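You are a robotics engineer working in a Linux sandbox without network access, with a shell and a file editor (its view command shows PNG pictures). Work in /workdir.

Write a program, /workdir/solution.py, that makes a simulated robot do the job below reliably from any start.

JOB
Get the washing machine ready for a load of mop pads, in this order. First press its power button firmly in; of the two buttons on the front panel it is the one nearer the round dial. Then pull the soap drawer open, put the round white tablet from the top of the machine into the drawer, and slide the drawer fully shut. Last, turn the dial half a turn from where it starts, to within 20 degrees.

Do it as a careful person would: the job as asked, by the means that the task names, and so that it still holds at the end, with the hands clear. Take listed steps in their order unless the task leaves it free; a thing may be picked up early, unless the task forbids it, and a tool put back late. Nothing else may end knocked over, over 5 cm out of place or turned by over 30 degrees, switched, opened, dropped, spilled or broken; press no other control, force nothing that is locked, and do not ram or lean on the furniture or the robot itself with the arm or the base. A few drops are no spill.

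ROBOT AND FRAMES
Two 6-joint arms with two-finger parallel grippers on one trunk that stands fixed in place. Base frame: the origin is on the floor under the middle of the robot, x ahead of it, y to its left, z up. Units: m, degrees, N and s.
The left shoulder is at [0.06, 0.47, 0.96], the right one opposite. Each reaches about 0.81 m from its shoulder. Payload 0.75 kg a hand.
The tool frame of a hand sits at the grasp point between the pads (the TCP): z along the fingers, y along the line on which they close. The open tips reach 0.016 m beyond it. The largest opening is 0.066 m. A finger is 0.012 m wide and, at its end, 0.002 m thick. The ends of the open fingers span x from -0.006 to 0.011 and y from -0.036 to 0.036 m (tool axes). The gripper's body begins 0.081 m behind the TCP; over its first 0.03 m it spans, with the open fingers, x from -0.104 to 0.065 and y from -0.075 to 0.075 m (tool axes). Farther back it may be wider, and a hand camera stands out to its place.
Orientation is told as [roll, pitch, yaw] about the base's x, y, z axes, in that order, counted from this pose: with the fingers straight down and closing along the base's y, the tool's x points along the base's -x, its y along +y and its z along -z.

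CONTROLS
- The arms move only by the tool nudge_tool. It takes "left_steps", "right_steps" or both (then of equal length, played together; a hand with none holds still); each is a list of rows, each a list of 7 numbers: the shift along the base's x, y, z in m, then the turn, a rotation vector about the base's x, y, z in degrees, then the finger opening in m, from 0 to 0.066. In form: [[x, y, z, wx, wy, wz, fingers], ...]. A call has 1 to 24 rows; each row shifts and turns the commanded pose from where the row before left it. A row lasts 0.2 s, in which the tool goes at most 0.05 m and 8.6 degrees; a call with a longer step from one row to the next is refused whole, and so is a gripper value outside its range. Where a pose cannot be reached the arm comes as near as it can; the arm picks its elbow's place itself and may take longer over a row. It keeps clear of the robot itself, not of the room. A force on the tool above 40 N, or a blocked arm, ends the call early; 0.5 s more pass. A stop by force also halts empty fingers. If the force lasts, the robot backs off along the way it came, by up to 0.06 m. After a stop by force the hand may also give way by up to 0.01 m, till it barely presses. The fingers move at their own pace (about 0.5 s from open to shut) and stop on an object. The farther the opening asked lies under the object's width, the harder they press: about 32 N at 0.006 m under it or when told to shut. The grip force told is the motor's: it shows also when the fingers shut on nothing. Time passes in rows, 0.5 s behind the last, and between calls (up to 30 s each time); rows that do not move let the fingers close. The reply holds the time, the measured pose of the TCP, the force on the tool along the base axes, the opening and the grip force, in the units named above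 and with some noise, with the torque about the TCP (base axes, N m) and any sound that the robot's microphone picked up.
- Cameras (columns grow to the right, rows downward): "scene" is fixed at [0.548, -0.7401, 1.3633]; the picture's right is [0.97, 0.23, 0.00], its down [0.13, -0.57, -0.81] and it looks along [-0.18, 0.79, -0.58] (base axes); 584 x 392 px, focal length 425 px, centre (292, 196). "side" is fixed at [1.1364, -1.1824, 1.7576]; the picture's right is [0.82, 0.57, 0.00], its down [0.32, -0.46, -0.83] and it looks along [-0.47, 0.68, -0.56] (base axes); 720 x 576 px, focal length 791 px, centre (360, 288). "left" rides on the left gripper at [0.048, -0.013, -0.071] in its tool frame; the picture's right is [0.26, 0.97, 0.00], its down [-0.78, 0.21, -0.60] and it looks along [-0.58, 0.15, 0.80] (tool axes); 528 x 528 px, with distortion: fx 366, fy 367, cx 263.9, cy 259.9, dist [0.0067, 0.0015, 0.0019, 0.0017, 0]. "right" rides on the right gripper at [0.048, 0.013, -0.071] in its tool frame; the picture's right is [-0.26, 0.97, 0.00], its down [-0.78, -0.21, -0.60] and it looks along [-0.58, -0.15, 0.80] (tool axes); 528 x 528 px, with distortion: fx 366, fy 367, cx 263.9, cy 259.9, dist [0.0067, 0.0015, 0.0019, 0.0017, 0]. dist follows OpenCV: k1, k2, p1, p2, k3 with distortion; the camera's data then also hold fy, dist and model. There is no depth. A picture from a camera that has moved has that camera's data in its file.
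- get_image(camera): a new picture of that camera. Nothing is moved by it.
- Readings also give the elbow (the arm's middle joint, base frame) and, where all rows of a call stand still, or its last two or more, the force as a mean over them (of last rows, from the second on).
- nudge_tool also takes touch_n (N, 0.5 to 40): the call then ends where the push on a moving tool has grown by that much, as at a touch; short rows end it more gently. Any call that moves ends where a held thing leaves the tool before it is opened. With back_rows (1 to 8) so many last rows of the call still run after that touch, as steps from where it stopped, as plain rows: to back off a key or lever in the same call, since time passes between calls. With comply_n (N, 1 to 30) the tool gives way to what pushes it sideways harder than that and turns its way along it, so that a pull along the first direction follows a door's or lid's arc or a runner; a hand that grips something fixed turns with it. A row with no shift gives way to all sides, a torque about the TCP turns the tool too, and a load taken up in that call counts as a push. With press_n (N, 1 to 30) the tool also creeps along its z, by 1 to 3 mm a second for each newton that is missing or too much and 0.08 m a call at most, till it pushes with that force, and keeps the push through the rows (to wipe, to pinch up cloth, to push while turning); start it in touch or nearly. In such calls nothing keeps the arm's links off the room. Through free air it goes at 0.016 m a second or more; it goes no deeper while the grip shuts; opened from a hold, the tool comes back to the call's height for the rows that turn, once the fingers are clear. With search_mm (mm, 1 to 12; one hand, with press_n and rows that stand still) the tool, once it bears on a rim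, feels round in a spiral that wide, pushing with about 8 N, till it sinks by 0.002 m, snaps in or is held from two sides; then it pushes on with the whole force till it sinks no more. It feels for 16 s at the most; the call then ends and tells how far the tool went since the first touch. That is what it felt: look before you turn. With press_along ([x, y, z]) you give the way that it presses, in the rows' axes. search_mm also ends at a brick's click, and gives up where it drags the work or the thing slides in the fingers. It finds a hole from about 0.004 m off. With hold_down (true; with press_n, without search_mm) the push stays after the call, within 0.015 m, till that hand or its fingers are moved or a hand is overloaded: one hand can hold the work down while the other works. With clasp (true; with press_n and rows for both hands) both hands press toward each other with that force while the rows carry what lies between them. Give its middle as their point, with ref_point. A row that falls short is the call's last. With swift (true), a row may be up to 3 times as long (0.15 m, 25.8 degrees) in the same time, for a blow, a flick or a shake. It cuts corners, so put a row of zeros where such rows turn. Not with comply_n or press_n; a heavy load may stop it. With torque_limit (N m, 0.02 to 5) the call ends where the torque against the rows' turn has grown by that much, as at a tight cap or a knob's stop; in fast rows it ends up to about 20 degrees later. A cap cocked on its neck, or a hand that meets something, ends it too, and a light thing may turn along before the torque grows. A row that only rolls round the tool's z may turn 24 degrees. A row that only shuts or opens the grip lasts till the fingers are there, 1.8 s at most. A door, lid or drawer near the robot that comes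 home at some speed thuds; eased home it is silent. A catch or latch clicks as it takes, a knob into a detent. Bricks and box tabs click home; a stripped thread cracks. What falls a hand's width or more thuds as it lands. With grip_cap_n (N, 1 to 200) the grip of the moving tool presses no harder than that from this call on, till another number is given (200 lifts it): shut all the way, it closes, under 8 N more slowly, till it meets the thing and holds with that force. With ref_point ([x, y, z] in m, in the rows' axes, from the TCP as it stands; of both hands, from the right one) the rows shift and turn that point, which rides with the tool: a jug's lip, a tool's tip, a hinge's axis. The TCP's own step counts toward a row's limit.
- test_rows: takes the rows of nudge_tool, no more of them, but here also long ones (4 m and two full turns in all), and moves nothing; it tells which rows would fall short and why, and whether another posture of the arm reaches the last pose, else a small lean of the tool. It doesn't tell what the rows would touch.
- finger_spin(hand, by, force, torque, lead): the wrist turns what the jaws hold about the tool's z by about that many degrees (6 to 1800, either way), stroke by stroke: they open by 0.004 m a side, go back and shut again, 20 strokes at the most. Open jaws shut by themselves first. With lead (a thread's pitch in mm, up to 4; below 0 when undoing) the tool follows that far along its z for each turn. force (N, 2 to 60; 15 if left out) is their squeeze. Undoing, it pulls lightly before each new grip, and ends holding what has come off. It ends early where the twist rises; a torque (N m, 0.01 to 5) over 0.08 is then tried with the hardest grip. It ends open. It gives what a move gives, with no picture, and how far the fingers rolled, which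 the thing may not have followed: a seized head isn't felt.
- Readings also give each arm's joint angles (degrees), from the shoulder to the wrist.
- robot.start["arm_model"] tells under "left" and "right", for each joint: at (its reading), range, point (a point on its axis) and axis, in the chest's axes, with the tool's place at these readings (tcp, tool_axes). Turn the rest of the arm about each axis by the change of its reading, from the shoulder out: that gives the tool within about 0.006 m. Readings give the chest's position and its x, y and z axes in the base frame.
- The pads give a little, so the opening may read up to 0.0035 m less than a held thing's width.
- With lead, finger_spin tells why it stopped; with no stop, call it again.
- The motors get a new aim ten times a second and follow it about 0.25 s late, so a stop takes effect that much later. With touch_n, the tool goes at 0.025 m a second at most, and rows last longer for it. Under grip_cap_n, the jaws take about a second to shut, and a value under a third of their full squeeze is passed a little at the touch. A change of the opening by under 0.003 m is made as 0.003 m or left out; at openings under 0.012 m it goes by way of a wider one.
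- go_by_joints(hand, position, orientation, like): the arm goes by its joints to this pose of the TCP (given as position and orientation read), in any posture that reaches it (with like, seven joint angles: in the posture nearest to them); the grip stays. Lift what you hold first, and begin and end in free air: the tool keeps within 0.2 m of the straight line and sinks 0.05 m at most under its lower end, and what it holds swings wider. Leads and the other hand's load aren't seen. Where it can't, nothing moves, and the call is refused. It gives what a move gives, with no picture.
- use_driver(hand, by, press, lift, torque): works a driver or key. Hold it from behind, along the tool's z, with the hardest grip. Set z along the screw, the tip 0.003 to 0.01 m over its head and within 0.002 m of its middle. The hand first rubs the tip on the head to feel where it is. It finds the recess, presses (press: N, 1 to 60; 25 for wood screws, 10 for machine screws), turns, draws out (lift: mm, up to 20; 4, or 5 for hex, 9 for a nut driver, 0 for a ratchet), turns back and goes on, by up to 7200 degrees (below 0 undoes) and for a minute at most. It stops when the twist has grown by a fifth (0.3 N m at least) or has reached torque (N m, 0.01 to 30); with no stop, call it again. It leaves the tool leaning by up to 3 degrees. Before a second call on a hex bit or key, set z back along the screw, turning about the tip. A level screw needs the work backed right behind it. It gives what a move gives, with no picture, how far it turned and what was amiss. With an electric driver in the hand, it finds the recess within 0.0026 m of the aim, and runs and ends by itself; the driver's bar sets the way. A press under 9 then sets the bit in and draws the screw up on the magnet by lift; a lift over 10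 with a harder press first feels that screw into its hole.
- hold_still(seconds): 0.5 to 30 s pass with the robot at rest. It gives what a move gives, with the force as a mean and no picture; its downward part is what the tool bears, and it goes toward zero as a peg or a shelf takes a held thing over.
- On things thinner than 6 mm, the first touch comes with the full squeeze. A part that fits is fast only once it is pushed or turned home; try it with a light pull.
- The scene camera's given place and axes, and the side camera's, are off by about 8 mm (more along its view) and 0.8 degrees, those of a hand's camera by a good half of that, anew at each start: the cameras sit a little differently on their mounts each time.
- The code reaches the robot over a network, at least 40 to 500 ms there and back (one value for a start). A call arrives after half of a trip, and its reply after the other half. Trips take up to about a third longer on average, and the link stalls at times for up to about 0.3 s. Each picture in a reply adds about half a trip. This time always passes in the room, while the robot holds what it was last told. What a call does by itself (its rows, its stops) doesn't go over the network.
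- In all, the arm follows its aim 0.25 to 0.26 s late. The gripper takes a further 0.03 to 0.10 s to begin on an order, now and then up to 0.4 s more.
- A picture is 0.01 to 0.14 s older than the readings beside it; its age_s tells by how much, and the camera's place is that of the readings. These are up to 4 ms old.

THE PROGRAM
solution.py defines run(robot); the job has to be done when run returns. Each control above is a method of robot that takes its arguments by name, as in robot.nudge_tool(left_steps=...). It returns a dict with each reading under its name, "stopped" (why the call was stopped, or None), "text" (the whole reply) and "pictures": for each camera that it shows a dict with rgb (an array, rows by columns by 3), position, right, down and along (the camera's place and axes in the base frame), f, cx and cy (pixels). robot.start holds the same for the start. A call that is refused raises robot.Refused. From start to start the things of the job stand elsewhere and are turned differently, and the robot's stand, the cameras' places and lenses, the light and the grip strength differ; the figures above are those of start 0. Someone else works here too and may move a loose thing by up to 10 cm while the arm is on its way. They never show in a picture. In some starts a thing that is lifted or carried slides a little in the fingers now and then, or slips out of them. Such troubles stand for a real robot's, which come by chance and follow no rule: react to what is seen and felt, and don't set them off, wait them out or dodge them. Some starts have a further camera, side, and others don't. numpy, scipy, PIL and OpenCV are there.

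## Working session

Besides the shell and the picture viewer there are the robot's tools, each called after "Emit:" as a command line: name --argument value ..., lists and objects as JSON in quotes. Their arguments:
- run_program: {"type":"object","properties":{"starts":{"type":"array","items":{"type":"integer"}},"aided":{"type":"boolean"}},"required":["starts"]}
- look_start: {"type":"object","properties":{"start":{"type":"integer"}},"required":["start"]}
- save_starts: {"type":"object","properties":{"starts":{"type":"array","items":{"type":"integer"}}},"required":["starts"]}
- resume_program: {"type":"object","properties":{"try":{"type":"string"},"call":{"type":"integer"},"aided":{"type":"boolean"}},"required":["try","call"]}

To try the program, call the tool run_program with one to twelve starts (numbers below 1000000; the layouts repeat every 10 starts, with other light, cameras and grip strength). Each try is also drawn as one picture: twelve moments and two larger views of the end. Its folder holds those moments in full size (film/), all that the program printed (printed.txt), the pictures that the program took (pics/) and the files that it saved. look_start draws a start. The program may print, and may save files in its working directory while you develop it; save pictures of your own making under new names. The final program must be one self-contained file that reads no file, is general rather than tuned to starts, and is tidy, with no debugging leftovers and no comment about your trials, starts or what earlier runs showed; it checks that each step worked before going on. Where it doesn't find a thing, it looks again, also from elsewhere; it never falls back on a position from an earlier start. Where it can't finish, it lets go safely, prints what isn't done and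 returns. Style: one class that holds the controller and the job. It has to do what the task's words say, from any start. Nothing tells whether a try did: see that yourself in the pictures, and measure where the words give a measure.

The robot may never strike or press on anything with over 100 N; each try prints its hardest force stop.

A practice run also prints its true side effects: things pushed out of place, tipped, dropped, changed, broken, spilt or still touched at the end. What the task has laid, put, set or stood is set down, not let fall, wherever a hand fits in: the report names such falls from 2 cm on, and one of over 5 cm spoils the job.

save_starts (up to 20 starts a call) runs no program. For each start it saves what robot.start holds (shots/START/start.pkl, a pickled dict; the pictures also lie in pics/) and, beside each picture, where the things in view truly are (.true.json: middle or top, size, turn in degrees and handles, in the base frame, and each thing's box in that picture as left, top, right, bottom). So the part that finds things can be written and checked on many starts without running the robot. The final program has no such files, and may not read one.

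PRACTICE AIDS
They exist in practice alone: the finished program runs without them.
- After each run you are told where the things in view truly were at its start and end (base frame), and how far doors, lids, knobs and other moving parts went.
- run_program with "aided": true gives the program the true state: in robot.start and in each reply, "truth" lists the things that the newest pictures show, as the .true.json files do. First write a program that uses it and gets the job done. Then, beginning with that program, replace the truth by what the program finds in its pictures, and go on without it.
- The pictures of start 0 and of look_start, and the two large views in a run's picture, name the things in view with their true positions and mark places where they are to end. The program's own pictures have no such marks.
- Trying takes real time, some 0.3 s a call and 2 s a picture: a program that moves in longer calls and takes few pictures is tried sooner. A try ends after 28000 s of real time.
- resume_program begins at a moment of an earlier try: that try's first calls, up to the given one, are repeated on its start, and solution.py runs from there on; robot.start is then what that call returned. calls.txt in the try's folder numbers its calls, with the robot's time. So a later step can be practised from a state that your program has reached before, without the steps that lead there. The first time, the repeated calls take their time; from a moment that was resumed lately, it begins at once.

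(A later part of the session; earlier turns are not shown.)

Emit:
run_program --starts '[51,52,53,55,54,78]'

```text
start 51: the program ran to its end; ended at 270 s after 174 calls; force stops 0; side effects: none; picture: runs/023_start51/film.png
truly, at the start (base frame, m): washing machine power button middle [0.681, -0.238, 0.76], slid to -0.0 (shut 0.0, open 0.002); washing machine soap drawer middle [0.503, 0.058, 0.77], slid to 0.0 (shut 0.0, open 0.2); laundry tablet middle [0.707, -0.187, 0.86], turned 64.0 degrees; washing machine program dial middle [0.566, -0.134, 0.776], turned to -0.0 degrees (shut 0.0, open 315.0)
truly, at the end (base frame, m): washing machine power button middle [0.681, -0.238, 0.76], slid to -0.0 (shut 0.0, open 0.002); washing machine soap drawer middle [0.503, 0.058, 0.77], slid to -0.0 (shut 0.0, open 0.2); laundry tablet middle [0.483, 0.098, 0.751], turned 8.0 degrees; washing machine program dial middle [0.566, -0.134, 0.776], turned to 179.3 degrees (shut 0.0, open 315.0)
truly, parts that move: washing machine power button slides from 0 (shut) to 2 (open) mm: -0 at the start, -0 to 2 on the way, -0 at the end; washing machine soap drawer slides from 0 (shut) to 200 (open) mm: 0 at the start, 0 to 186.8 on the way, -0 at the end; washing machine program dial turns from 0 (shut) to 315 (open) degrees: -0 at the start, -0 to 179.3 on the way, 179.3 at the end; washing machine start button slides from 0 (shut) to 2 (open) mm: -0 at the start, -0 to -0 on the way, -0 at the end; washing machine door turns from 0 (shut) to 130 (open) degrees: 0 at the start, 0 to 0 on the way, 0 at the end
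Done: find the machine.
Done: press the power button.
Done: open the soap drawer.
far test: R 0.766 right #80
Done: put the tablet into the drawer.
Done: shut the drawer.
Done: turn the dial half a turn.
calls 174 views 37 clock 270 cpu 34

start 52: the program ran to its end; ended at 353 s after 260 calls; force stops 1, the hardest at 40 N; side effects: none; picture: runs/023_start52/film.png
truly, at the start (base frame, m): washing machine power button middle [0.717, -0.202, 0.76], slid to -0.0 (shut 0.0, open 0.002); washing machine soap drawer middle [0.539, 0.094, 0.77], slid to 0.0 (shut 0.0, open 0.2); laundry tablet middle [0.668, -0.115, 0.86], turned 176.0 degrees; washing machine program dial middle [0.601, -0.099, 0.776], turned to -0.0 degrees (shut 0.0, open 315.0)
truly, at the end (base frame, m): washing machine power button middle [0.717, -0.202, 0.76], slid to -0.0 (shut 0.0, open 0.002); washing machine soap drawer middle [0.539, 0.094, 0.77], slid to -0.0 (shut 0.0, open 0.2); laundry tablet middle [0.517, 0.133, 0.751], turned -69.0 degrees; washing machine program dial middle [0.601, -0.099, 0.776], turned to 180.1 degrees (shut 0.0, open 315.0)
truly, parts that move: washing machine power button slides from 0 (shut) to 2 (open) mm: -0 at the start, -0 to 2 on the way, -0 at the end; washing machine soap drawer slides from 0 (shut) to 200 (open) mm: 0 at the start, 0 to 187.1 on the way, -0 at the end; washing machine program dial turns from 0 (shut) to 315 (open) degrees: -0 at the start, -0 to 180.1 on the way, 180.1 at the end; washing machine start button slides from 0 (shut) to 2 (open) mm: -0 at the start, -0 to -0 on the way, -0 at the end; washing machine door turns from 0 (shut) to 130 (open) degrees: 0 at the start, 0 to 0 on the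 way, 0 at the end
Done: find the machine.
stopped stopped in row 2 (right hand): the force on the tool passed its limit at 40 N (the readings are from #27
Done: press the power button.
Done: open the soap drawer.
far test: R 0.765 right #135
Done: put the tablet into the drawer.
Done: shut the drawer.
Done: turn the dial half a turn.
calls 260 views 57 clock 353 cpu 42

start 53: the program ran to its end; ended at 351 s after 207 calls; force stops 0; side effects: none; picture: runs/023_start53/film.png
truly, at the start (base frame, m): washing machine power button middle [0.681, -0.238, 0.76], slid to -0.0 (shut 0.0, open 0.002); washing machine soap drawer middle [0.503, 0.058, 0.77], slid to 0.0 (shut 0.0, open 0.2); laundry tablet middle [0.655, -0.152, 0.86], turned -57.0 degrees; washing machine program dial middle [0.566, -0.134, 0.776], turned to -0.0 degrees (shut 0.0, open 315.0)
truly, at the end (base frame, m): washing machine power button middle [0.681, -0.238, 0.76], slid to -0.0 (shut 0.0, open 0.002); washing machine soap drawer middle [0.503, 0.058, 0.77], slid to -0.0 (shut 0.0, open 0.2); laundry tablet middle [0.484, 0.1, 0.751], turned -108.0 degrees; washing machine program dial middle [0.566, -0.134, 0.776], turned to 179.4 degrees (shut 0.0, open 315.0)
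truly, parts that move: washing machine power button slides from 0 (shut) to 2 (open) mm: -0 at the start, -0 to 2 on the way, -0 at the end; washing machine soap drawer slides from 0 (shut) to 200 (open) mm: 0 at the start, 0 to 187.7 on the way, -0 at the end; washing machine program dial turns from 0 (shut) to 315 (open) degrees: -0 at the start, -0 to 179.4 on the way, 179.4 at the end; washing machine start button slides from 0 (shut) to 2 (open) mm: -0 at the start, -0 to -0 on the way, -0 at the end; washing machine door turns from 0 (shut) to 130 (open) degrees: 0 at the start, 0 to 0 on the way, 0 at the end
Done: find the machine.
Done: press the power button.
Done: open the soap drawer.
far test: R 0.756 right #114
Done: put the tablet into the drawer.
Done: shut the drawer.
Done: turn the dial half a turn.
calls 207 views 41 clock 351 cpu 34

start 55: the program ran to its end; ended at 355 s after 254 calls; force stops 5, the hardest at 40 N; side effects: none; picture: runs/023_start55/film.png
truly, at the start (base frame, m): washing machine power button middle [0.717, -0.202, 0.76], slid to -0.0 (shut 0.0, open 0.002); washing machine soap drawer middle [0.539, 0.094, 0.77], slid to 0.0 (shut 0.0, open 0.2); laundry tablet middle [0.612, 0.115, 0.86], turned 121.0 degrees; washing machine program dial middle [0.602, -0.098, 0.776], turned to -0.0 degrees (shut 0.0, open 315.0)
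truly, at the end (base frame, m): washing machine soap drawer middle [0.539, 0.094, 0.77], slid to -0.0 (shut 0.0, open 0.2); laundry tablet middle [0.518, 0.132, 0.751], turned 112.0 degrees; washing machine program dial middle [0.602, -0.098, 0.776], turned to 180.3 degrees (shut 0.0, open 315.0)
truly, parts that move: washing machine power button slides from 0 (shut) to 2 (open) mm: -0 at the start, -0 to 2 on the way, -0 at the end; washing machine soap drawer slides from 0 (shut) to 200 (open) mm: 0 at the start, 0 to 188.3 on the way, -0 at the end; washing machine program dial turns from 0 (shut) to 315 (open) degrees: -0 at the start, -0 to 180.3 on the way, 180.3 at the end; washing machine start button slides from 0 (shut) to 2 (open) mm: -0 at the start, -0 to -0 on the way, -0 at the end; washing machine door turns from 0 (shut) to 130 (open) degrees: 0 at the start, 0 to 0 on the way, 0 at the end; washing machine drum turns from 0 (shut) to 120 (open) degrees: -0 at the start, -0 to -0 on the way, -0 at the end
Done: find the machine.
Done: press the power button.
Done: open the soap drawer.
far test: R 0.764 left #118
stopped stopped in row 7 (left hand): the force on the tool passed its limit at 40 N (the readings are from  #133
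stopped stopped in row 4 (left hand): the force on the tool passed its limit at 40 N (the readings are from  #136
stopped stopped in row 4 (left hand): the force on the tool passed its limit at 40 N (the readings are from  #137
stopped stopped in row 6 (left hand): the force on the tool passed its limit at 40 N (the readings are from  #150
stopped stopped in row 4 (left hand): the force on the tool passed its limit at 40 N (the readings are from  #153
Done: put the tablet into the drawer.
Done: shut the drawer.
Done: turn the dial half a turn.
calls 254 views 53 clock 355 cpu 39

start 54: the program ran to its end; ended at 334 s after 179 calls; force stops 0; side effects: none; picture: runs/023_start54/film.png
truly, at the start (base frame, m): washing machine power button middle [0.681, -0.238, 0.76], slid to -0.0 (shut 0.0, open 0.002); washing machine soap drawer middle [0.503, 0.058, 0.77], slid to 0.0 (shut 0.0, open 0.2); laundry tablet middle [0.603, -0.124, 0.86], turned 54.0 degrees; washing machine program dial middle [0.566, -0.134, 0.776], turned to -0.0 degrees (shut 0.0, open 315.0)
truly, at the end (base frame, m): washing machine soap drawer middle [0.503, 0.058, 0.77], slid to -0.0 (shut 0.0, open 0.2); laundry tablet middle [0.484, 0.1, 0.751], turned -32.0 degrees; washing machine program dial middle [0.566, -0.134, 0.776], turned to 179.5 degrees (shut 0.0, open 315.0)
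truly, parts that move: washing machine power button slides from 0 (shut) to 2 (open) mm: -0 at the start, -0 to 2 on the way, -0 at the end; washing machine soap drawer slides from 0 (shut) to 200 (open) mm: 0 at the start, 0 to 187.2 on the way, -0 at the end; washing machine program dial turns from 0 (shut) to 315 (open) degrees: -0 at the start, -0 to 179.5 on the way, 179.5 at the end; washing machine start button slides from 0 (shut) to 2 (open) mm: -0 at the start, -0 to -0 on the way, -0 at the end; washing machine door turns from 0 (shut) to 130 (open) degrees: 0 at the start, 0 to 0 on the way, 0 at the end
Done: find the machine.
Done: press the power button.
Done: open the soap drawer.
far test: R 0.759 right #76
Done: put the tablet into the drawer.
Done: shut the drawer.
Done: turn the dial half a turn.
calls 179 views 37 clock 334 cpu 31

start 78: the program ran to its end; ended at 407 s after 282 calls; force stops 0; side effects: none; picture: runs/023_start78/film.png
truly, at the start (base frame, m): washing machine power button middle [0.664, -0.2, 0.76], slid to -0.0 (shut 0.0, open 0.002); washing machine soap drawer middle [0.747, 0.136, 0.77], slid to 0.0 (shut 0.0, open 0.2); laundry tablet middle [0.692, -0.215, 0.86], turned -149.0 degrees; washing machine program dial middle [0.656, -0.045, 0.776], turned to -0.0 degrees (shut 0.0, open 315.0)
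truly, at the end (base frame, m): washing machine power button middle [0.664, -0.2, 0.76], slid to -0.0 (shut 0.0, open 0.002); washing machine soap drawer middle [0.747, 0.136, 0.77], slid to -0.0 (shut 0.0, open 0.2); laundry tablet middle [0.762, 0.168, 0.751], turned -12.0 degrees; washing machine program dial middle [0.656, -0.045, 0.776], turned to 179.9 degrees (shut 0.0, open 315.0)
truly, parts that move: washing machine power button slides from 0 (shut) to 2 (open) mm: -0 at the start, -0 to 2 on the way, -0 at the end; washing machine soap drawer slides from 0 (shut) to 200 (open) mm: 0 at the start, 0 to 187.5 on the way, -0 at the end; washing machine program dial turns from 0 (shut) to 315 (open) degrees: -0 at the start, -0 to 182 on the way, 179.9 at the end; washing machine start button slides from 0 (shut) to 2 (open) mm: -0 at the start, -0 to -0 on the way, -0 at the end; washing machine door turns from 0 (shut) to 130 (open) degrees: 0 at the start, 0 to 0 on the way, 0 at the end
Done: find the machine.
Done: press the power button.
Done: open the soap drawer.
far test: R 0.767 right #84
Done: put the tablet into the drawer.
Done: shut the drawer.
Done: turn the dial half a turn.
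calls 282 views 57 clock 407 cpu 56
```

```bash
cd /workdir; awk '/^load_tablet|pick_tablet/{f=1} /^shut_drawer/{f=0} f' runs/023_start55/log.txt | grep -v "register\|survey_lid\|go_by_joints" | cut -c1-200 | sed -n 1,175p
```

```text
pick_tablet() t=133
  find_tablet() t=133
      spot_tablet((view14,view15,view16,view17), 0.8500, (-0.3000,0), (0.3000,0.5520)) -> [-0.149  0.148  0.86 ] side 1.32 [-151.8  150.7  860.5]; scene 1.11 [-148.   147.8  860. ]; right 1.04 [-148.6
  go_to(plan(left b-1 ease0.35 worth0.28 [[-156.2  144.9  868.7] y-69 p34 r0] q[ 36.  40.  85.  86. -11. -81.])) t=133
  sight_tablet(left) t=143
    spot_tablet((view18), 0.8500, (-0.3000,0), (0.3000,0.5520)) -> [-0.147  0.146  0.86 ] left 1.19 [-147.1  145.9  860. ]; left 0.43 [-37.5 230.9 860.5]; left 0.43 [-101.7  162.4  859.5]; left 0.42 [
  = True 
  glide(left, [[-185.6  131.2  905.4] y-69 p34 r0]) -> True at [[-188.5  130.8  903.7] y-69 p34 r0] F[-15.4  -3.7   5.4] w0.0660   #103
  glide(left, [[-185.6  131.2  905.4] y-69 p34 r0]) -> True at [[-185.5  131.7  905.2] y-69 p34 r0] F[-13.2  -3.7   6.5] w0.0660   #104
  sight_tablet(left) t=146
    spot_tablet((view19), 0.8500, (-0.3000,0), (0.3000,0.5520)) -> [-0.147  0.147  0.86 ] left 1.1 [-147.4  147.   859.8]; left 0.51 [-63.5 214.  861.7];
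  = True 
  glide(left, [[-162.7  141.1  874.4] y-69 p34 r0]) -> True at [[-162.   143.7  874.4] y-69 p34 r-0] F[-13.1  -3.2   8.8] w0.0660   #106
  glide(left, [[-162.7  141.1  874.4] y-69 p34 r0]) -> True at [[-162.9  141.3  874.2] y-69 p34 r-0] F[ 15.1   3.9 -11.2] w0.0660   #107
  glide(left, [[-154.9  144.1  868.8] y-69 p34 r0]) -> True at [[-154.9  145.4  869.1] y-69 p34 r-0] F[-14.2  -2.9   7.6] w0.0660   #108
  grip(left, 0) -> 0.0388 at [[-154.8  146.6  868.9] y-69 p34 r-0] F[-15.2  -3.2   7.8] w0.0388   #109
  glide(left, [[-154.9  144.1  903.8] y-69 p34 r0]) -> True at [[-156.3  144.7  900.1] y-69 p34 r0] F[ 1.1  0.8 -7.3] w0.0388   #110
= left 
glide(left, [[-78.9 282.  903.7] y-60 p34 r0], [[-78.9 282.  869.7] y-60 p34 r0]) -> True at [[-78.1 282.4 868.2] y-60 p34 r-0] F[-29.9  -7.2   5.9] w0.0388   #112
grip(left, 0.0660) -> 0.0658 at [[-76.4 282.5 872.9] y-60 p34 r-0] F[-7.1 -2.5  0.5] w0.0658   #114
glide(left, [[-112.4  262.1  936. ] y-60 p34 r-0]) -> True at [[-112.2  261.6  936.7] y-61 p34 r-0] F[30.  8. -3.] w0.0658   #115
load_tablet() t=170
  pick_tablet() t=170
    find_tablet() t=170
        spot_tablet((view20,view21,view22,view23), 0.8500, (-0.3000,0), (0.3000,0.5520)) -> [-0.073  0.288  0.859] scene 1.16 [-72.9 287.7 858.6]; scene 0.44 [198.1 298.8 860.1]; scene 0.39 [-255.4   
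    plan_tablet() -> plan(left b1 ease0.54 worth-0.02 [[-80.5 284.8 867.7] y-69 p34 r0] q[24. 66. 34. -2. 24. -0.]) 
    go_to(plan(left b1 ease0.54 worth-0.02 [[-80.5 284.8 867.7] y-69 p34 r0] q[24. 66. 34. -2. 24. -0.])) t=170
    sight_tablet(left) t=176
      spot_tablet((view24), 0.8500, (-0.3000,0), (0.3000,0.5520)) -> [-0.07   0.288  0.859] left 1.18 [-70.2 288.1 859.3]; left 0.72 [ 99.5 304.8 860.5]; left 0.63 [ 88.6 335.7 861.8]; left 0.52 [-23.
    = True 
    glide(left, [[-108.7  273.3  904.8] y-69 p34 r0]) -> True at [[-108.6  274.4  901.5] y-69 p34 r0] F[-27.9  -7.9   0.6] w0.0658   #126
    glide(left, [[-108.7  273.3  904.8] y-69 p34 r0]) -> True at [[-108.4  273.3  903.4] y-69 p34 r0] F[32.1 12.5 -4.3] w0.0658   #127
    sight_tablet(left) t=179
      spot_tablet((view25), 0.8500, (-0.3000,0), (0.3000,0.5520)) -> [-0.072  0.291  0.859] left 0.98 [-71.7 290.5 859.2]; left 0.46 [-72.9 420.8 859.9]; left 0.45 [-20.4 316.3 858.9]; left 0.36 [  4.
    = True 
    glide(left, [[-87.  284.7 873.9] y-69 p34 r0]) -> True at [[-87.1 279.8 875.1] y-70 p34 r-0] F[-33.3 -11.5   3.7] w0.0658   #129
    glide(left, [[-87.  284.7 873.9] y-69 p34 r0]) -> True at [[-87.5 283.6 874.5] y-69 p34 r-0] F[-32.4 -12.4   2.3] w0.0658   #130
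    glide(left, [[-79.2 287.6 868.3] y-69 p34 r0]) -> True at [[-79.1 288.5 866.8] y-69 p34 r-0] F[-33.8 -14.8   3. ] w0.0658   #131
    grip(left, 0) -> 0.0385 at [[-78.9 290.4 867.5] y-69 p34 r0] F[-5.8 -2.7  4.2] w0.0385   #132
    draw_nearer(left) t=185
      STOPPED stopped in row 7 (left hand): the force on the tool passed its limit at 40 N (the readings are from after the stop); the commanded pose is now the measured one
      glide(left, [[-78.9 290.4 879.5] y-69 p34 r0], [[-138.9  230.4  880.5] y-69 p34 r0], [[-138.9  230.4  868.5] y-69 p34 r0]) -> False at [[-79.3 287.1 888.4] y-69 p33 r0] F[-33.9 -12.3   1.8] w0.0
      grip(left, 0.0660) -> 0.0660 at [[-79.5 288.  887.6] y-69 p33 r0] F[-5.4 -3.1  3.1] w0.0660   #135
      STOPPED stopped in row 4 (left hand): the force on the tool passed its limit at 40 N (the readings are from after the stop); the commanded pose is now the measured one
      glide(left, [[-118.6  272.7  949.6] y-69 p33 r0]) -> False at [[-84.2 286.6 886.3] y-69 p33 r0] F[-30.5 -10.9   3. ] w0.0660 stopped in row 4 (left hand): the force on the tool passed its limit 
      STOPPED stopped in row 4 (left hand): the force on the tool passed its limit at 40 N (the readings are from after the stop); the commanded pose is now the measured one
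      glide(left, [[-118.6  272.7  949.6] y-69 p33 r0]) -> False at [[-90.1 284.7 887.2] y-68 p34 r0] F[-32.3 -12.2   1.7] w0.0660 stopped in row 4 (left hand): the force on the tool passed its limit 
      glide(left, [[-118.6  272.7  949.6] y-69 p33 r0]) -> True at [[-118.   271.9  934.6] y-69 p34 r0] F[30.2  9.4 -3.2] w0.0660   #138
    = True 
  pick_tablet() t=194
    find_tablet() t=194
        spot_tablet((view26,view27,view28,view29), 0.8500, (-0.3000,0), (0.3000,0.5520)) -> [-0.073  0.29   0.86 ] scene 1.11 [-73.2 287.6 859.1]; left 1.09 [-73.4 290.4 859.9]; left 0.75 [106.4 302.3
    plan_tablet() -> plan(left b1 ease0.50 worth-0.06 [[-80.9 287.4 869. ] y-69 p34 r0] q[25. 66. 33. -2. 24. -0.]) 
    go_to(plan(left b1 ease0.50 worth-0.06 [[-80.9 287.4 869. ] y-69 p34 r0] q[25. 66. 33. -2. 24. -0.])) t=194
    sight_tablet(left) t=198
      spot_tablet((view30), 0.8500, (-0.3000,0), (0.3000,0.5520)) -> [-0.073  0.29   0.86 ] left 1.17 [-72.9 290.1 859.7]; left 0.7 [104.5 304.3 859.8]; left 0.68 [ 95.5 331.1 860.7]; left 0.48 [-29.1
    = True 
    glide(left, [[-111.4  275.1  905.1] y-69 p34 r0]) -> True at [[-112.   275.   904.6] y-69 p34 r0] F[-26.3 -10.7   0.9] w0.0660   #145
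    sight_tablet(left) t=200
      spot_tablet((view31), 0.8500, (-0.3000,0), (0.3000,0.5520)) -> [-0.074  0.292  0.86 ] left 1.0 [-74.2 291.9 859.6]; left 0.49 [-24.7 315.6 859.8]; left 0.48 [-74.9 421.9 860.2]; left 0.37 [-113.
    = True 
    glide(left, [[-89.4 286.  874.3] y-69 p34 r0]) -> True at [[-89.9 285.2 873.2] y-69 p34 r0] F[-33.3 -13.3   2.7] w0.0660   #147
    glide(left, [[-81.7 289.  868.7] y-69 p34 r0]) -> True at [[-82.4 289.3 866.5] y-69 p34 r-0] F[-34.2 -12.7   3. ] w0.0659   #148
    grip(left, 0) -> 0.0385 at [[-82.5 289.8 866.5] y-69 p34 r-0] F[-13.9  -6.3   3.6] w0.0385   #149
    draw_nearer(left) t=205
      STOPPED stopped in row 6 (left hand): the force on the tool passed its limit at 40 N (the readings are from after the stop); the commanded pose is now the measured one
      glide(left, [[-82.5 289.8 878.5] y-69 p34 r-0], [[-142.5  229.8  879.5] y-69 p34 r-0], [[-142.5  229.8  867.5] y-69 p34 r-0]) -> False at [[-81.5 288.4 887.7] y-69 p33 r-0] F[-33.9 -13.4   1.5] 
      grip(left, 0.0660) -> 0.0660 at [[-81.  288.7 887.6] y-69 p33 r-0] F[-2.9 -1.3  2.6] w0.0660   #152
      STOPPED stopped in row 4 (left hand): the force on the tool passed its limit at 40 N (the readings are from after the stop); the commanded pose is now the measured one
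      glide(left, [[-120.2  273.5  949.8] y-69 p33 r-0]) -> False at [[-85.9 285.8 886.8] y-69 p33 r-1] F[-32.5 -11.8   1. ] w0.0660 stopped in row 4 (left hand): the force on the tool passed its limi
      glide(left, [[-120.2  273.5  949.8] y-69 p33 r-0]) -> True at [[-118.8  273.9  933.3] y-69 p34 r-0] F[28.9 11.5 -2.4] w0.0660   #154
    = True 
  pick_tablet() t=212
    find_tablet() t=212
        spot_tablet((view32,view33,view34,view35), 0.8500, (-0.3000,0), (0.3000,0.5520)) -> [-0.073  0.291  0.86 ] scene 1.16 [-72.8 287.  858.2]; left 1.12 [-72.6 290.7 859.9]; left 0.74 [104.4 303.7
    plan_tablet() -> plan(left b1 ease0.46 worth-0.10 [[-80.1 287.8 869. ] y-69 p34 r0] q[25. 66. 32. -2. 25. -0.]) 
    go_to(plan(left b1 ease0.46 worth-0.10 [[-80.1 287.8 869. ] y-69 p34 r0] q[25. 66. 32. -2. 25. -0.])) t=212
    sight_tablet(left) t=216
      spot_tablet((view36), 0.8500, (-0.3000,0), (0.3000,0.5520)) -> [-0.072  0.291  0.86 ] left 1.18 [-71.8 290.8 859.7]; left 0.71 [101.  306.6 860.2]; left 0.66 [ 91.8 331.9 861.1]; left 0.49 [-26.
    = True 
    glide(left, [[-110.3  275.8  905.1] y-69 p34 r0]) -> True at [[-111.3  274.6  902.9] y-69 p34 r0] F[-28.7 -10.9   1.2] w0.0660   #161
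    glide(left, [[-110.3  275.8  905.1] y-69 p34 r0]) -> True at [[-109.7  275.5  903.5] y-69 p34 r-0] F[-28.9 -11.1   1. ] w0.0660   #162
    sight_tablet(left) t=219
      spot_tablet((view37), 0.8500, (-0.3000,0), (0.3000,0.5520)) -> [-0.073  0.292  0.859] left 0.99 [-73.1 291.8 859.4]; left 0.47 [-74.2 427.  859.5]; left 0.47 [-21.5 317.6 858.7]; left 0.36 [  8.
    = True 
    glide(left, [[-88.3 285.9 874.1] y-69 p34 r0]) -> True at [[-90.2 286.6 871.5] y-69 p34 r-0] F[-33.7 -11.5   1.9] w0.0660   #164
    glide(left, [[-88.3 285.9 874.1] y-69 p34 r0]) -> True at [[-88.8 287.  873. ] y-69 p34 r-0] F[-34.2 -11.7   3.7] w0.0660   #165
    glide(left, [[-80.6 288.9 868.5] y-69 p34 r0]) -> True at [[-80.3 290.  868.1] y-69 p34 r-0] F[-19.8  -7.6   2.7] w0.0660   #166
    grip(left, 0) -> 0.0385 at [[-80.4 291.2 868.3] y-68 p34 r0] F[-36.1 -11.8   3.2] w0.0385   #167
    draw_nearer(left) t=225
      glide(left, [[-80.4 291.2 880.3] y-68 p34 r0], [[-140.4  231.2  881.3] y-68 p34 r0], [[-140.4  231.2  869.3] y-68 p34 r0]) -> True at [[-138.9  230.4  872.3] y-68 p34 r1] F[ 2.3 -1.   4.1] w0.03
      grip(left, 0.0660) -> 0.0660 at [[-138.6  230.7  872.8] y-68 p34 r1] F[ 4.5 -0.  -1.5] w0.0660   #170
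      glide(left, [[-177.3  215.3  935.5] y-68 p34 r1]) -> True at [[-177.4  216.2  935.8] y-68 p33 r1] F[17.8  2.7 -8.1] w0.0660   #171
    = True 
  pick_tablet() t=235
    find_tablet() t=235
        spot_tablet((view38,view39,view40,view41), 0.8500, (-0.3000,0), (0.3000,0.5520)) -> [-0.132  0.232  0.86 ] scene 1.09 [-126.6  225.6  862.6]; left 1.05 [-131.8  232.5  860. ]; left 0.71 [102.8
    plan_tablet() -> plan(left b1 ease0.97 worth0.62 [[-135.7  231.2  871.2] y-72 p55 r-0] q[27. 55. 45. -2. 45. -0.]) 
    go_to(plan(left b1 ease0.97 worth0.62 [[-135.7  231.2  871.2] y-72 p55 r-0] q[27. 55. 45. -2. 45. -0.])) t=235
    sight_tablet(left) t=240
      spot_tablet((view42), 0.8500, (-0.3000,0), (0.3000,0.5520)) -> [-0.132  0.233  0.859] left 1.39 [-131.9  233.   859.5]; left 0.81 [247.4 399.8 858.3]; left 0.78 [243.3 367.3 859.9]; left 0.75 [2
    = True 
    glide(left, [[-157.6  224.4  917.4] y-72 p55 r-0]) -> True at [[-157.2  225.4  915.4] y-71 p55 r0] F[-27.9  -8.9  -1.7] w0.0660   #178
    glide(left, [[-157.6  224.4  917.4] y-72 p55 r-0]) -> True at [[-156.9  224.7  915.7] y-72 p55 r-0] F[15.   3.9 -3.6] w0.0660   #179
    sight_tablet(left) t=243
      spot_tablet((view43), 0.8500, (-0.3000,0), (0.3000,0.5520)) -> [-0.132  0.233  0.859] left 1.34 [-131.6  233.4  859.2]; left 0.69 [102.6 307.6 859.8]; left 0.64 [102.3 342.4 859.4]; left 0.48 [1
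    = True 
    glide(left, [[-141.   230.2  878.6] y-72 p55 r-0]) -> True at [[-142.3  229.7  879.4] y-72 p55 r-0] F[-25.5  -7.9   0.2] w0.0660   #181
    glide(left, [[-135.6  232.   870.4] y-72 p55 r-0]) -> True at [[-135.6  232.2  870.9] y-71 p55 r0] F[-31.3  -9.8  -0.5] w0.0660   #182
    grip(left, 0) -> 0.0386 at [[-134.8  232.9  871.2] y-71 p55 r0] F[-11.5  -5.1   3.3] w0.0386   #183
    glide(left, [[-135.6  232.   905.4] y-72 p55 r-0]) -> True at [[-136.1  232.2  902.1] y-71 p55 r0] F[-2.9 -1.8 -9.4] w0.0386   #184
  = left 
  set_down(left) t=250
    carry(plan(left b1 ease1.00 worth0.73 [[-227.2  -94.   808.8] y-90 p82 r0] q[57. 49. 62. -3. 61. 12.])) t=250
      glide(left, [[-227.2  -94.   898.8] y-90 p82 r0]) -> True at [[-227.1  -94.9  900.2] y-91 p82 r-1] F[-27.2   6.9  -3.3] w0.0386   #186
    glide(left, [[-227.2  -94.   843.8] y-90 p82 r0]) -> True at [[-225.8  -94.1  845.3] y-91 p82 r-1] F[ 5.1 -2.1  4.4] w0.0386   #188
    glide(left, [[-227.2  -94.   808.8] y-90 p82 r0]) -> True at [[-226.6  -93.1  808.8] y-90 p82 r0] F[ 2.5 -0.7  5.1] w0.0386   #190
    glide(left, [[-222.3  -94.   774.1] y-90 p82 r0]) -> True at [[-222.7  -94.2  775.7] y-91 p82 r-1] F[-19.4   3.3   3.9] w0.0386   #191
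    grip(left, 0.0490) -> 0.0486 at [[-223.   -94.5  774.6] y-91 p82 r-1] F[18.6 -3.6 -2.2] w0.0486   #193
    glide(left, [[-227.2  -94.   808.8] y-90 p82 r0]) -> True at [[-226.7  -93.4  808.7] y-90 p82 r-0] F[23.3 -4.8 -5.8] w0.0486   #194
    glide(left, [[-227.2  -94.   843.8] y-90 p82 r0]) -> True at [[-227.1  -93.6  842.1] y-91 p82 r-1] F[-3.3  0.4 -7.9] w0.0486   #195
    glide(left, [[-227.2  -94.   898.8] y-90 p82 r0]) -> True at [[-226.8  -93.6  898. ] y-91 p82 r-1] F[-2.2  0.6 -9.5] w0.0486   #196
  tablet_is_in_drawer(left) t=270
    look_at(left, (90,100)) t=270
      go_to(plan(left b1 ease1.00 worth0.61 [[-266.3 -134.9  930. ] y-40 p90 r0] q[61. 42. 51. -2. 87. 65.])) t=270
        grip(left, 0.0660) -> 0.0656 at [[-226.6  -93.5  899.3] y-91 p82 r-1] F[ 4.1 -1.4 -6.9] w0.0656   #197
    = view46 
    spot_tablet((view46), 0.7410, [-0.262 -0.158], [-0.192 -0.018]) -> [-0.227 -0.098  0.752] left 1.4 [-227.3  -98.2  752.5]; left 0.55 [-251.  -147.3  750.3]; left 0.34 [-217.1 -146.9  751.6];
  = True 
```

```bash
cd /workdir && grep -n -B22 -A6 STOPPED runs/023_start52/log.txt | cut -c1-170 | head -40; awk '/pick_tablet/{f=1} /^shut_drawer/{f=0} f' runs/023_start52/log.txt | grep "pick_tablet\|spot_tablet\|plan_tablet\|grip(\|draw_n\|go_to" | cut -c1-190
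```

```text
20-    glide(right, [[134.  -62.6 784.5] y-20 p20 r0]) -> True at [[132.6 -62.7 786.7] y-20 p20 r-0] F[ -5.7 -13.2   7.3] w0.0660   #7
21-    glide(right, [[134.  -62.6 784.5] y-20 p20 r0]) -> True at [[132.8 -62.7 784.5] y-20 p20 r-0] F[ -5.4 -14.1   8. ] w0.0660   #8
22-    register(view5) -> True share 0.99 len 2057 ch [-0.  -0.  -0.1] [ 0.2 -0.1 -0.4] err [-0.2 -0.2 -0.5 -0.5  0.3  0.5] [ 3. -1. -0.]
23-  = view5 
24-  grip(right, 0) -> 0.0000 at [[133.  -62.2 782.9] y-20 p20 r0] F[ -6.4 -12.8   6.8] w0.0000   #10
25-  press(right, [[150.1 -18.5 767.4] y-20 p20 r0], 0.0140) t=26
26-    glide(right, [[150.1 -30.5 767.4] y-20 p20 r0]) -> True at [[152.3 -31.2 765.7] y-20 p20 r0] F[ -7.1 -15.1   8.2] w0.0000   #11
27-    glide(right, [[150.1 -28.5 767.4] y-20 p20 r0]) -> True at [[149.7 -27.2 766.4] y-20 p20 r0] F[ -6.5 -15.5   9.1] w0.0000   #12
28-    glide(right, [[150.1 -27.3 767.4] y-20 p20 r0]) -> True at [[149.6 -26.7 766.4] y-20 p20 r0] F[ -5.1 -11.5   7.2] w0.0000   #13
29-    glide(right, [[150.1 -26.1 767.4] y-20 p20 r0]) -> True at [[150.  -25.8 767.3] y-20 p20 r0] F[ -6.9 -14.3   8. ] w0.0000   #14
30-    glide(right, [[150.1 -24.9 767.4] y-20 p20 r0]) -> True at [[151.1 -24.5 766.4] y-20 p20 r0] F[ -7.1 -17.3   9. ] w0.0000   #15
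31-    glide(right, [[150.1 -23.7 767.4] y-20 p20 r0]) -> True at [[149.  -23.  766.5] y-20 p20 r0] F[ -5.  -12.3   6. ] w0.0000   #16
32-    glide(right, [[150.1 -22.5 767.4] y-20 p20 r0]) -> True at [[150.6 -21.3 769.7] y-20 p20 r0] F[ -7.3 -14.3   9. ] w0.0000   #17
33-    glide(right, [[150.1 -21.3 767.4] y-20 p20 r0]) -> True at [[151.4 -20.4 767.3] y-20 p20 r0] F[ -7.9 -17.4   8.8] w0.0000   #18
34-    glide(right, [[150.1 -20.1 767.4] y-20 p20 r0]) -> True at [[151.7 -20.6 766.3] y-20 p20 r-0] F[-1.7 -4.8 -5.7] w0.0000   #19
35-    glide(right, [[150.1 -18.9 767.4] y-20 p20 r0]) -> True at [[150.1 -17.5 769. ] y-20 p20 r-0] F[-1.7 -6.4 -5.6] w0.0000   #20
36-    glide(right, [[150.1 -17.7 767.4] y-20 p20 r0]) -> True at [[150.4 -16.8 768.7] y-20 p20 r-0] F[ -6.8 -19.    9.7] w0.0000  click #21
37-    glide(right, [[150.1 -17.1 767.4] y-20 p20 r0]) -> True at [[150.5 -16.2 766.8] y-20 p20 r0] F[ -6.3 -15.2   9.6] w0.0000   #22
38-    glide(right, [[150.1 -16.5 767.4] y-20 p20 r0]) -> True at [[149.6 -17.7 764.5] y-20 p20 r-0] F[  7.1  18.9 -12.9] w0.0000   #23
39-    glide(right, [[150.1 -15.9 767.4] y-20 p20 r0]) -> True at [[149.3 -16.8 765.9] y-20 p20 r0] F[-2.7 -6.6 -6. ] w0.0000   #24
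40-    glide(right, [[150.1 -15.3 767.4] y-20 p20 r0]) -> True at [[149.9 -15.3 767.5] y-20 p20 r0] F[-3.6 -8.1 -5. ] w0.0000  click #25
41-    glide(right, [[150.1 -14.7 767.4] y-20 p20 r0]) -> True at [[150.2 -15.1 767.4] y-20 p20 r0] F[ -7.3 -19.3  12.2] w0.0000   #26
42:    STOPPED stopped in row 2 (right hand): the force on the tool passed its limit at 40 N (the readings are from after the stop); the commanded pose is now the measure
43-    glide(right, [[150.1 -14.1 767.4] y-20 p20 r0]) -> False at [[155.9 -16.6 765.3] y-21 p20 r0] F[1.6 0.8 1. ] w0.0000 stopped in row 2 (right hand): the force on th
44-  glide(right, [[150.1 -38.5 767.4] y-20 p20 r0]) -> True at [[146.  -38.  763.1] y-20 p20 r0] F[  6.6  16.9 -13.6] w0.0000   #28
45-  glide(right, [[134.  -62.6 784.5] y-20 p20 r0]) -> True at [[131.4 -61.1 780.9] y-19 p20 r0] F[  6.6  15.2 -12.3] w0.0000   #29
46-  grip(right, 0.0660) -> 0.0660 at [[131.1 -61.4 780.2] y-19 p20 r0] F[-0.3 -3.  -0.1] w0.0660   #30
47-  glide(right, [[ 114.7 -115.6  825. ] y-20 p20 r0]) -> True at [[ 113.9 -114.8  825.1] y-20 p20 r0] F[  5.   13.5 -10. ] w0.0660   #31
48-  register(view6) -> True share 0.93 len 1516 ch [-0.  -0.   0.1] [0.1 0.1 0.7] err [-0.2 -0.2 -0.5 -0.6  0.3  0.5] [ 3. -1.  0.]
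pick_tablet() t=150
      spot_tablet((view18,view19,view20,view21), 0.8500, (-0.3000,0), (0.3000,0.5520)) -> [0.057 0.025 0.86 ] scene 1.26 [ 57.2  25.1 860.1]; side 1.1 [ 53.2  25.4 858.9]; side 0.5 [240.2 23
  go_to(plan(right b1 ease0.56 worth0.49 [[ 53.9  17.7 869.2] y-24 p34 r0] q[ 33.  49.  66. -49.  15.  55.])) t=150
    spot_tablet((view22), 0.8500, (-0.3000,0), (0.3000,0.5520)) -> [0.057 0.024 0.86 ] right 1.15 [ 57.4  23.9 859.6]; right 0.53 [147.6 155.8 859.7]; right 0.4 [198.  135.6 859.9]; right 0.
    spot_tablet((view23), 0.8500, (-0.3000,0), (0.3000,0.5520)) -> [0.058 0.025 0.859] right 1.01 [ 57.9  24.5 859.4]; right 0.4 [ 84.8  61.1 860. ]; right 0.38 [186.2  15.9 859.1];
  grip(right, 0) -> 0.0383 at [[ 56.   17.5 867. ] y-24 p34 r0] F[ -0.2 -15.5   4.8] w0.0383   #128
grip(right, 0.0660) -> 0.0660 at [[183.4  32.7 870.4] y-33 p34 r-0] F[-2.9 -9.9  0.1] w0.0660   #132
  pick_tablet() t=176
        spot_tablet((view24,view25,view26,view27), 0.8500, (-0.3000,0), (0.3000,0.5520)) -> [0.187 0.039 0.86 ] side 1.32 [182.7  39.4 860.1]; scene 1.28 [186.8  38.8 859.9]; side 0.48 [239.
    plan_tablet() -> plan(right b1 ease1.00 worth0.32 [[180.6  32.1 866.8] y-42 p22 r0] q[ 27.  65.  43. -75.  24.  84.]) 
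    go_to(plan(right b1 ease1.00 worth0.32 [[180.6  32.1 866.8] y-42 p22 r0] q[ 27.  65.  43. -75.  24.  84.])) t=176
      spot_tablet((view28), 0.8500, (-0.3000,0), (0.3000,0.5520)) -> [0.184 0.037 0.859] right 0.91 [184.   36.6 859. ]; right 0.35 [123.7  24.4 859.6];
      spot_tablet((view29), 0.8500, (-0.3000,0), (0.3000,0.5520)) -> None right 0.46 [172.   22.1 860.1];
  pick_tablet() t=186
        spot_tablet((view30,view31,view32,view33), 0.8500, (-0.3000,0), (0.3000,0.5520)) -> [0.184 0.037 0.859] side 1.33 [182.4  39.5 860.3]; scene 1.27 [185.6  38.8 859.7]; right 0.9 [183.
    plan_tablet() -> plan(right b1 ease0.95 worth0.33 [[182.8  27.8 867.1] y-6 p28 r0] q[ 15.  64.  42.  57.  26. -65.]) 
    go_to(plan(right b1 ease0.95 worth0.33 [[182.8  27.8 867.1] y-6 p28 r0] q[ 15.  64.  42.  57.  26. -65.])) t=186
      spot_tablet((view34), 0.8500, (-0.3000,0), (0.3000,0.5520)) -> [0.187 0.037 0.859] right 0.96 [187.2  37.1 859.5]; right 0.68 [156.3 154.7 860.1]; right 0.63 [247.8 144.7 860.6]; right
      spot_tablet((view35), 0.8500, (-0.3000,0), (0.3000,0.5520)) -> [0.188 0.038 0.859] right 0.85 [188.3  38.2 859.4]; right 0.41 [225.1  23.2 859.7]; right 0.32 [150.7  64.6 859.7]; right
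    grip(right, 0) -> 0.0386 at [[187.6  30.5 866.9] y-6 p28 r-0] F[ -5.5 -10.3   4.8] w0.0386   #159
    draw_nearer(right) t=203
      grip(right, 0.0660) -> 0.0653 at [[127.4  34.6 871.1] y-6 p27 r-0] F[ 3.9  8.2 -1.3] w0.0653   #162
  pick_tablet() t=213
        spot_tablet((view36,view37,view38,view39), 0.8500, (-0.3000,0), (0.3000,0.5520)) -> [0.127 0.042 0.859] side 1.35 [121.8  43.7 860.3]; scene 0.89 [125.2  43.5 858.7]; right 0.71 [127
    plan_tablet() -> plan(right b1 ease0.99 worth0.47 [[125.6  35.1 869. ] y-11 p38 r-0] q[ 23.  60.  44.  20.  27. -25.]) 
    go_to(plan(right b1 ease0.99 worth0.47 [[125.6  35.1 869. ] y-11 p38 r-0] q[ 23.  60.  44.  20.  27. -25.])) t=213
      spot_tablet((view40), 0.8500, (-0.3000,0), (0.3000,0.5520)) -> [0.127 0.044 0.859] right 1.12 [126.8  43.6 859. ]; right 0.81 [183.9 292.9 859.8]; right 0.81 [150.3 290.  860.3]; right
      spot_tablet((view41), 0.8500, (-0.3000,0), (0.3000,0.5520)) -> [0.127 0.045 0.859] right 0.9 [127.2  45.5 858.7]; right 0.71 [138.4 152.4 861. ]; right 0.47 [186.5 155.  860.1]; right 
    grip(right, 0) -> 0.0383 at [[124.7  39.5 867.4] y-11 p38 r0] F[-11.2 -25.1   2.4] w0.0383   #174
    draw_nearer(right) t=224
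      grip(right, 0.0660) -> 0.0660 at [[ 64.4  29.3 869.2] y-11 p38 r0] F[2.1 5.1 0.7] w0.0660   #177
  pick_tablet() t=233
        spot_tablet((view42,view43,view44,view45), 0.8500, (-0.3000,0), (0.3000,0.5520)) -> [0.064 0.033 0.86 ] side 1.31 [ 58.7  34.7 860.8]; right 0.95 [ 64.2  33.4 859.9]; scene 0.79 [ 60
    plan_tablet() -> plan(right b1 ease1.00 worth0.53 [[ 60.5  27.9 870.2] y-34 p43 r-0] q[ 34.  56.  48. -30.  36.  41.]) 
    go_to(plan(right b1 ease1.00 worth0.53 [[ 60.5  27.9 870.2] y-34 p43 r-0] q[ 34.  56.  48. -30.  36.  41.])) t=233
      spot_tablet((view46), 0.8500, (-0.3000,0), (0.3000,0.5520)) -> [0.065 0.034 0.86 ] right 1.26 [ 64.6  33.9 860.1]; right 0.65 [293.  248.2 859.7]; right 0.64 [157.5 283.8 860.7]; right
      spot_tablet((view47), 0.8500, (-0.3000,0), (0.3000,0.5520)) -> [0.066 0.035 0.86 ] right 1.01 [ 65.8  34.9 859.6]; right 0.63 [146.  153.8 860.4]; right 0.54 [282.3 167.4 862.9]; right
    grip(right, 0) -> 0.0383 at [[ 64.3  30.2 871.4] y-33 p43 r0] F[-1.8 -7.6  4. ] w0.0383   #193
    grip(right, 0.0490) -> 0.0495 at [[-232.9  -92.7  775.9] y91 p74 r0] F[  1.2 -10.8  -1. ] w0.0495   #203
      go_to(plan(right b1 ease1.00 worth0.74 [[-227.  -145.2  930. ] y-0 p90 r0] q[56. 36. 61.  0. 84. 11.])) t=275
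        grip(right, 0.0660) -> 0.0660 at [[-223.4  -92.8  901.3] y90 p74 r0] F[  2.1 -21.6  -4.7] w0.0660   #207
    spot_tablet((view50), 0.7410, [-0.262 -0.154], [-0.192 -0.014]) -> [-0.228 -0.094  0.752] right 1.39 [-227.9  -94.5  751.6]; right 0.32 [-249.2 -140.5  752. ];
```

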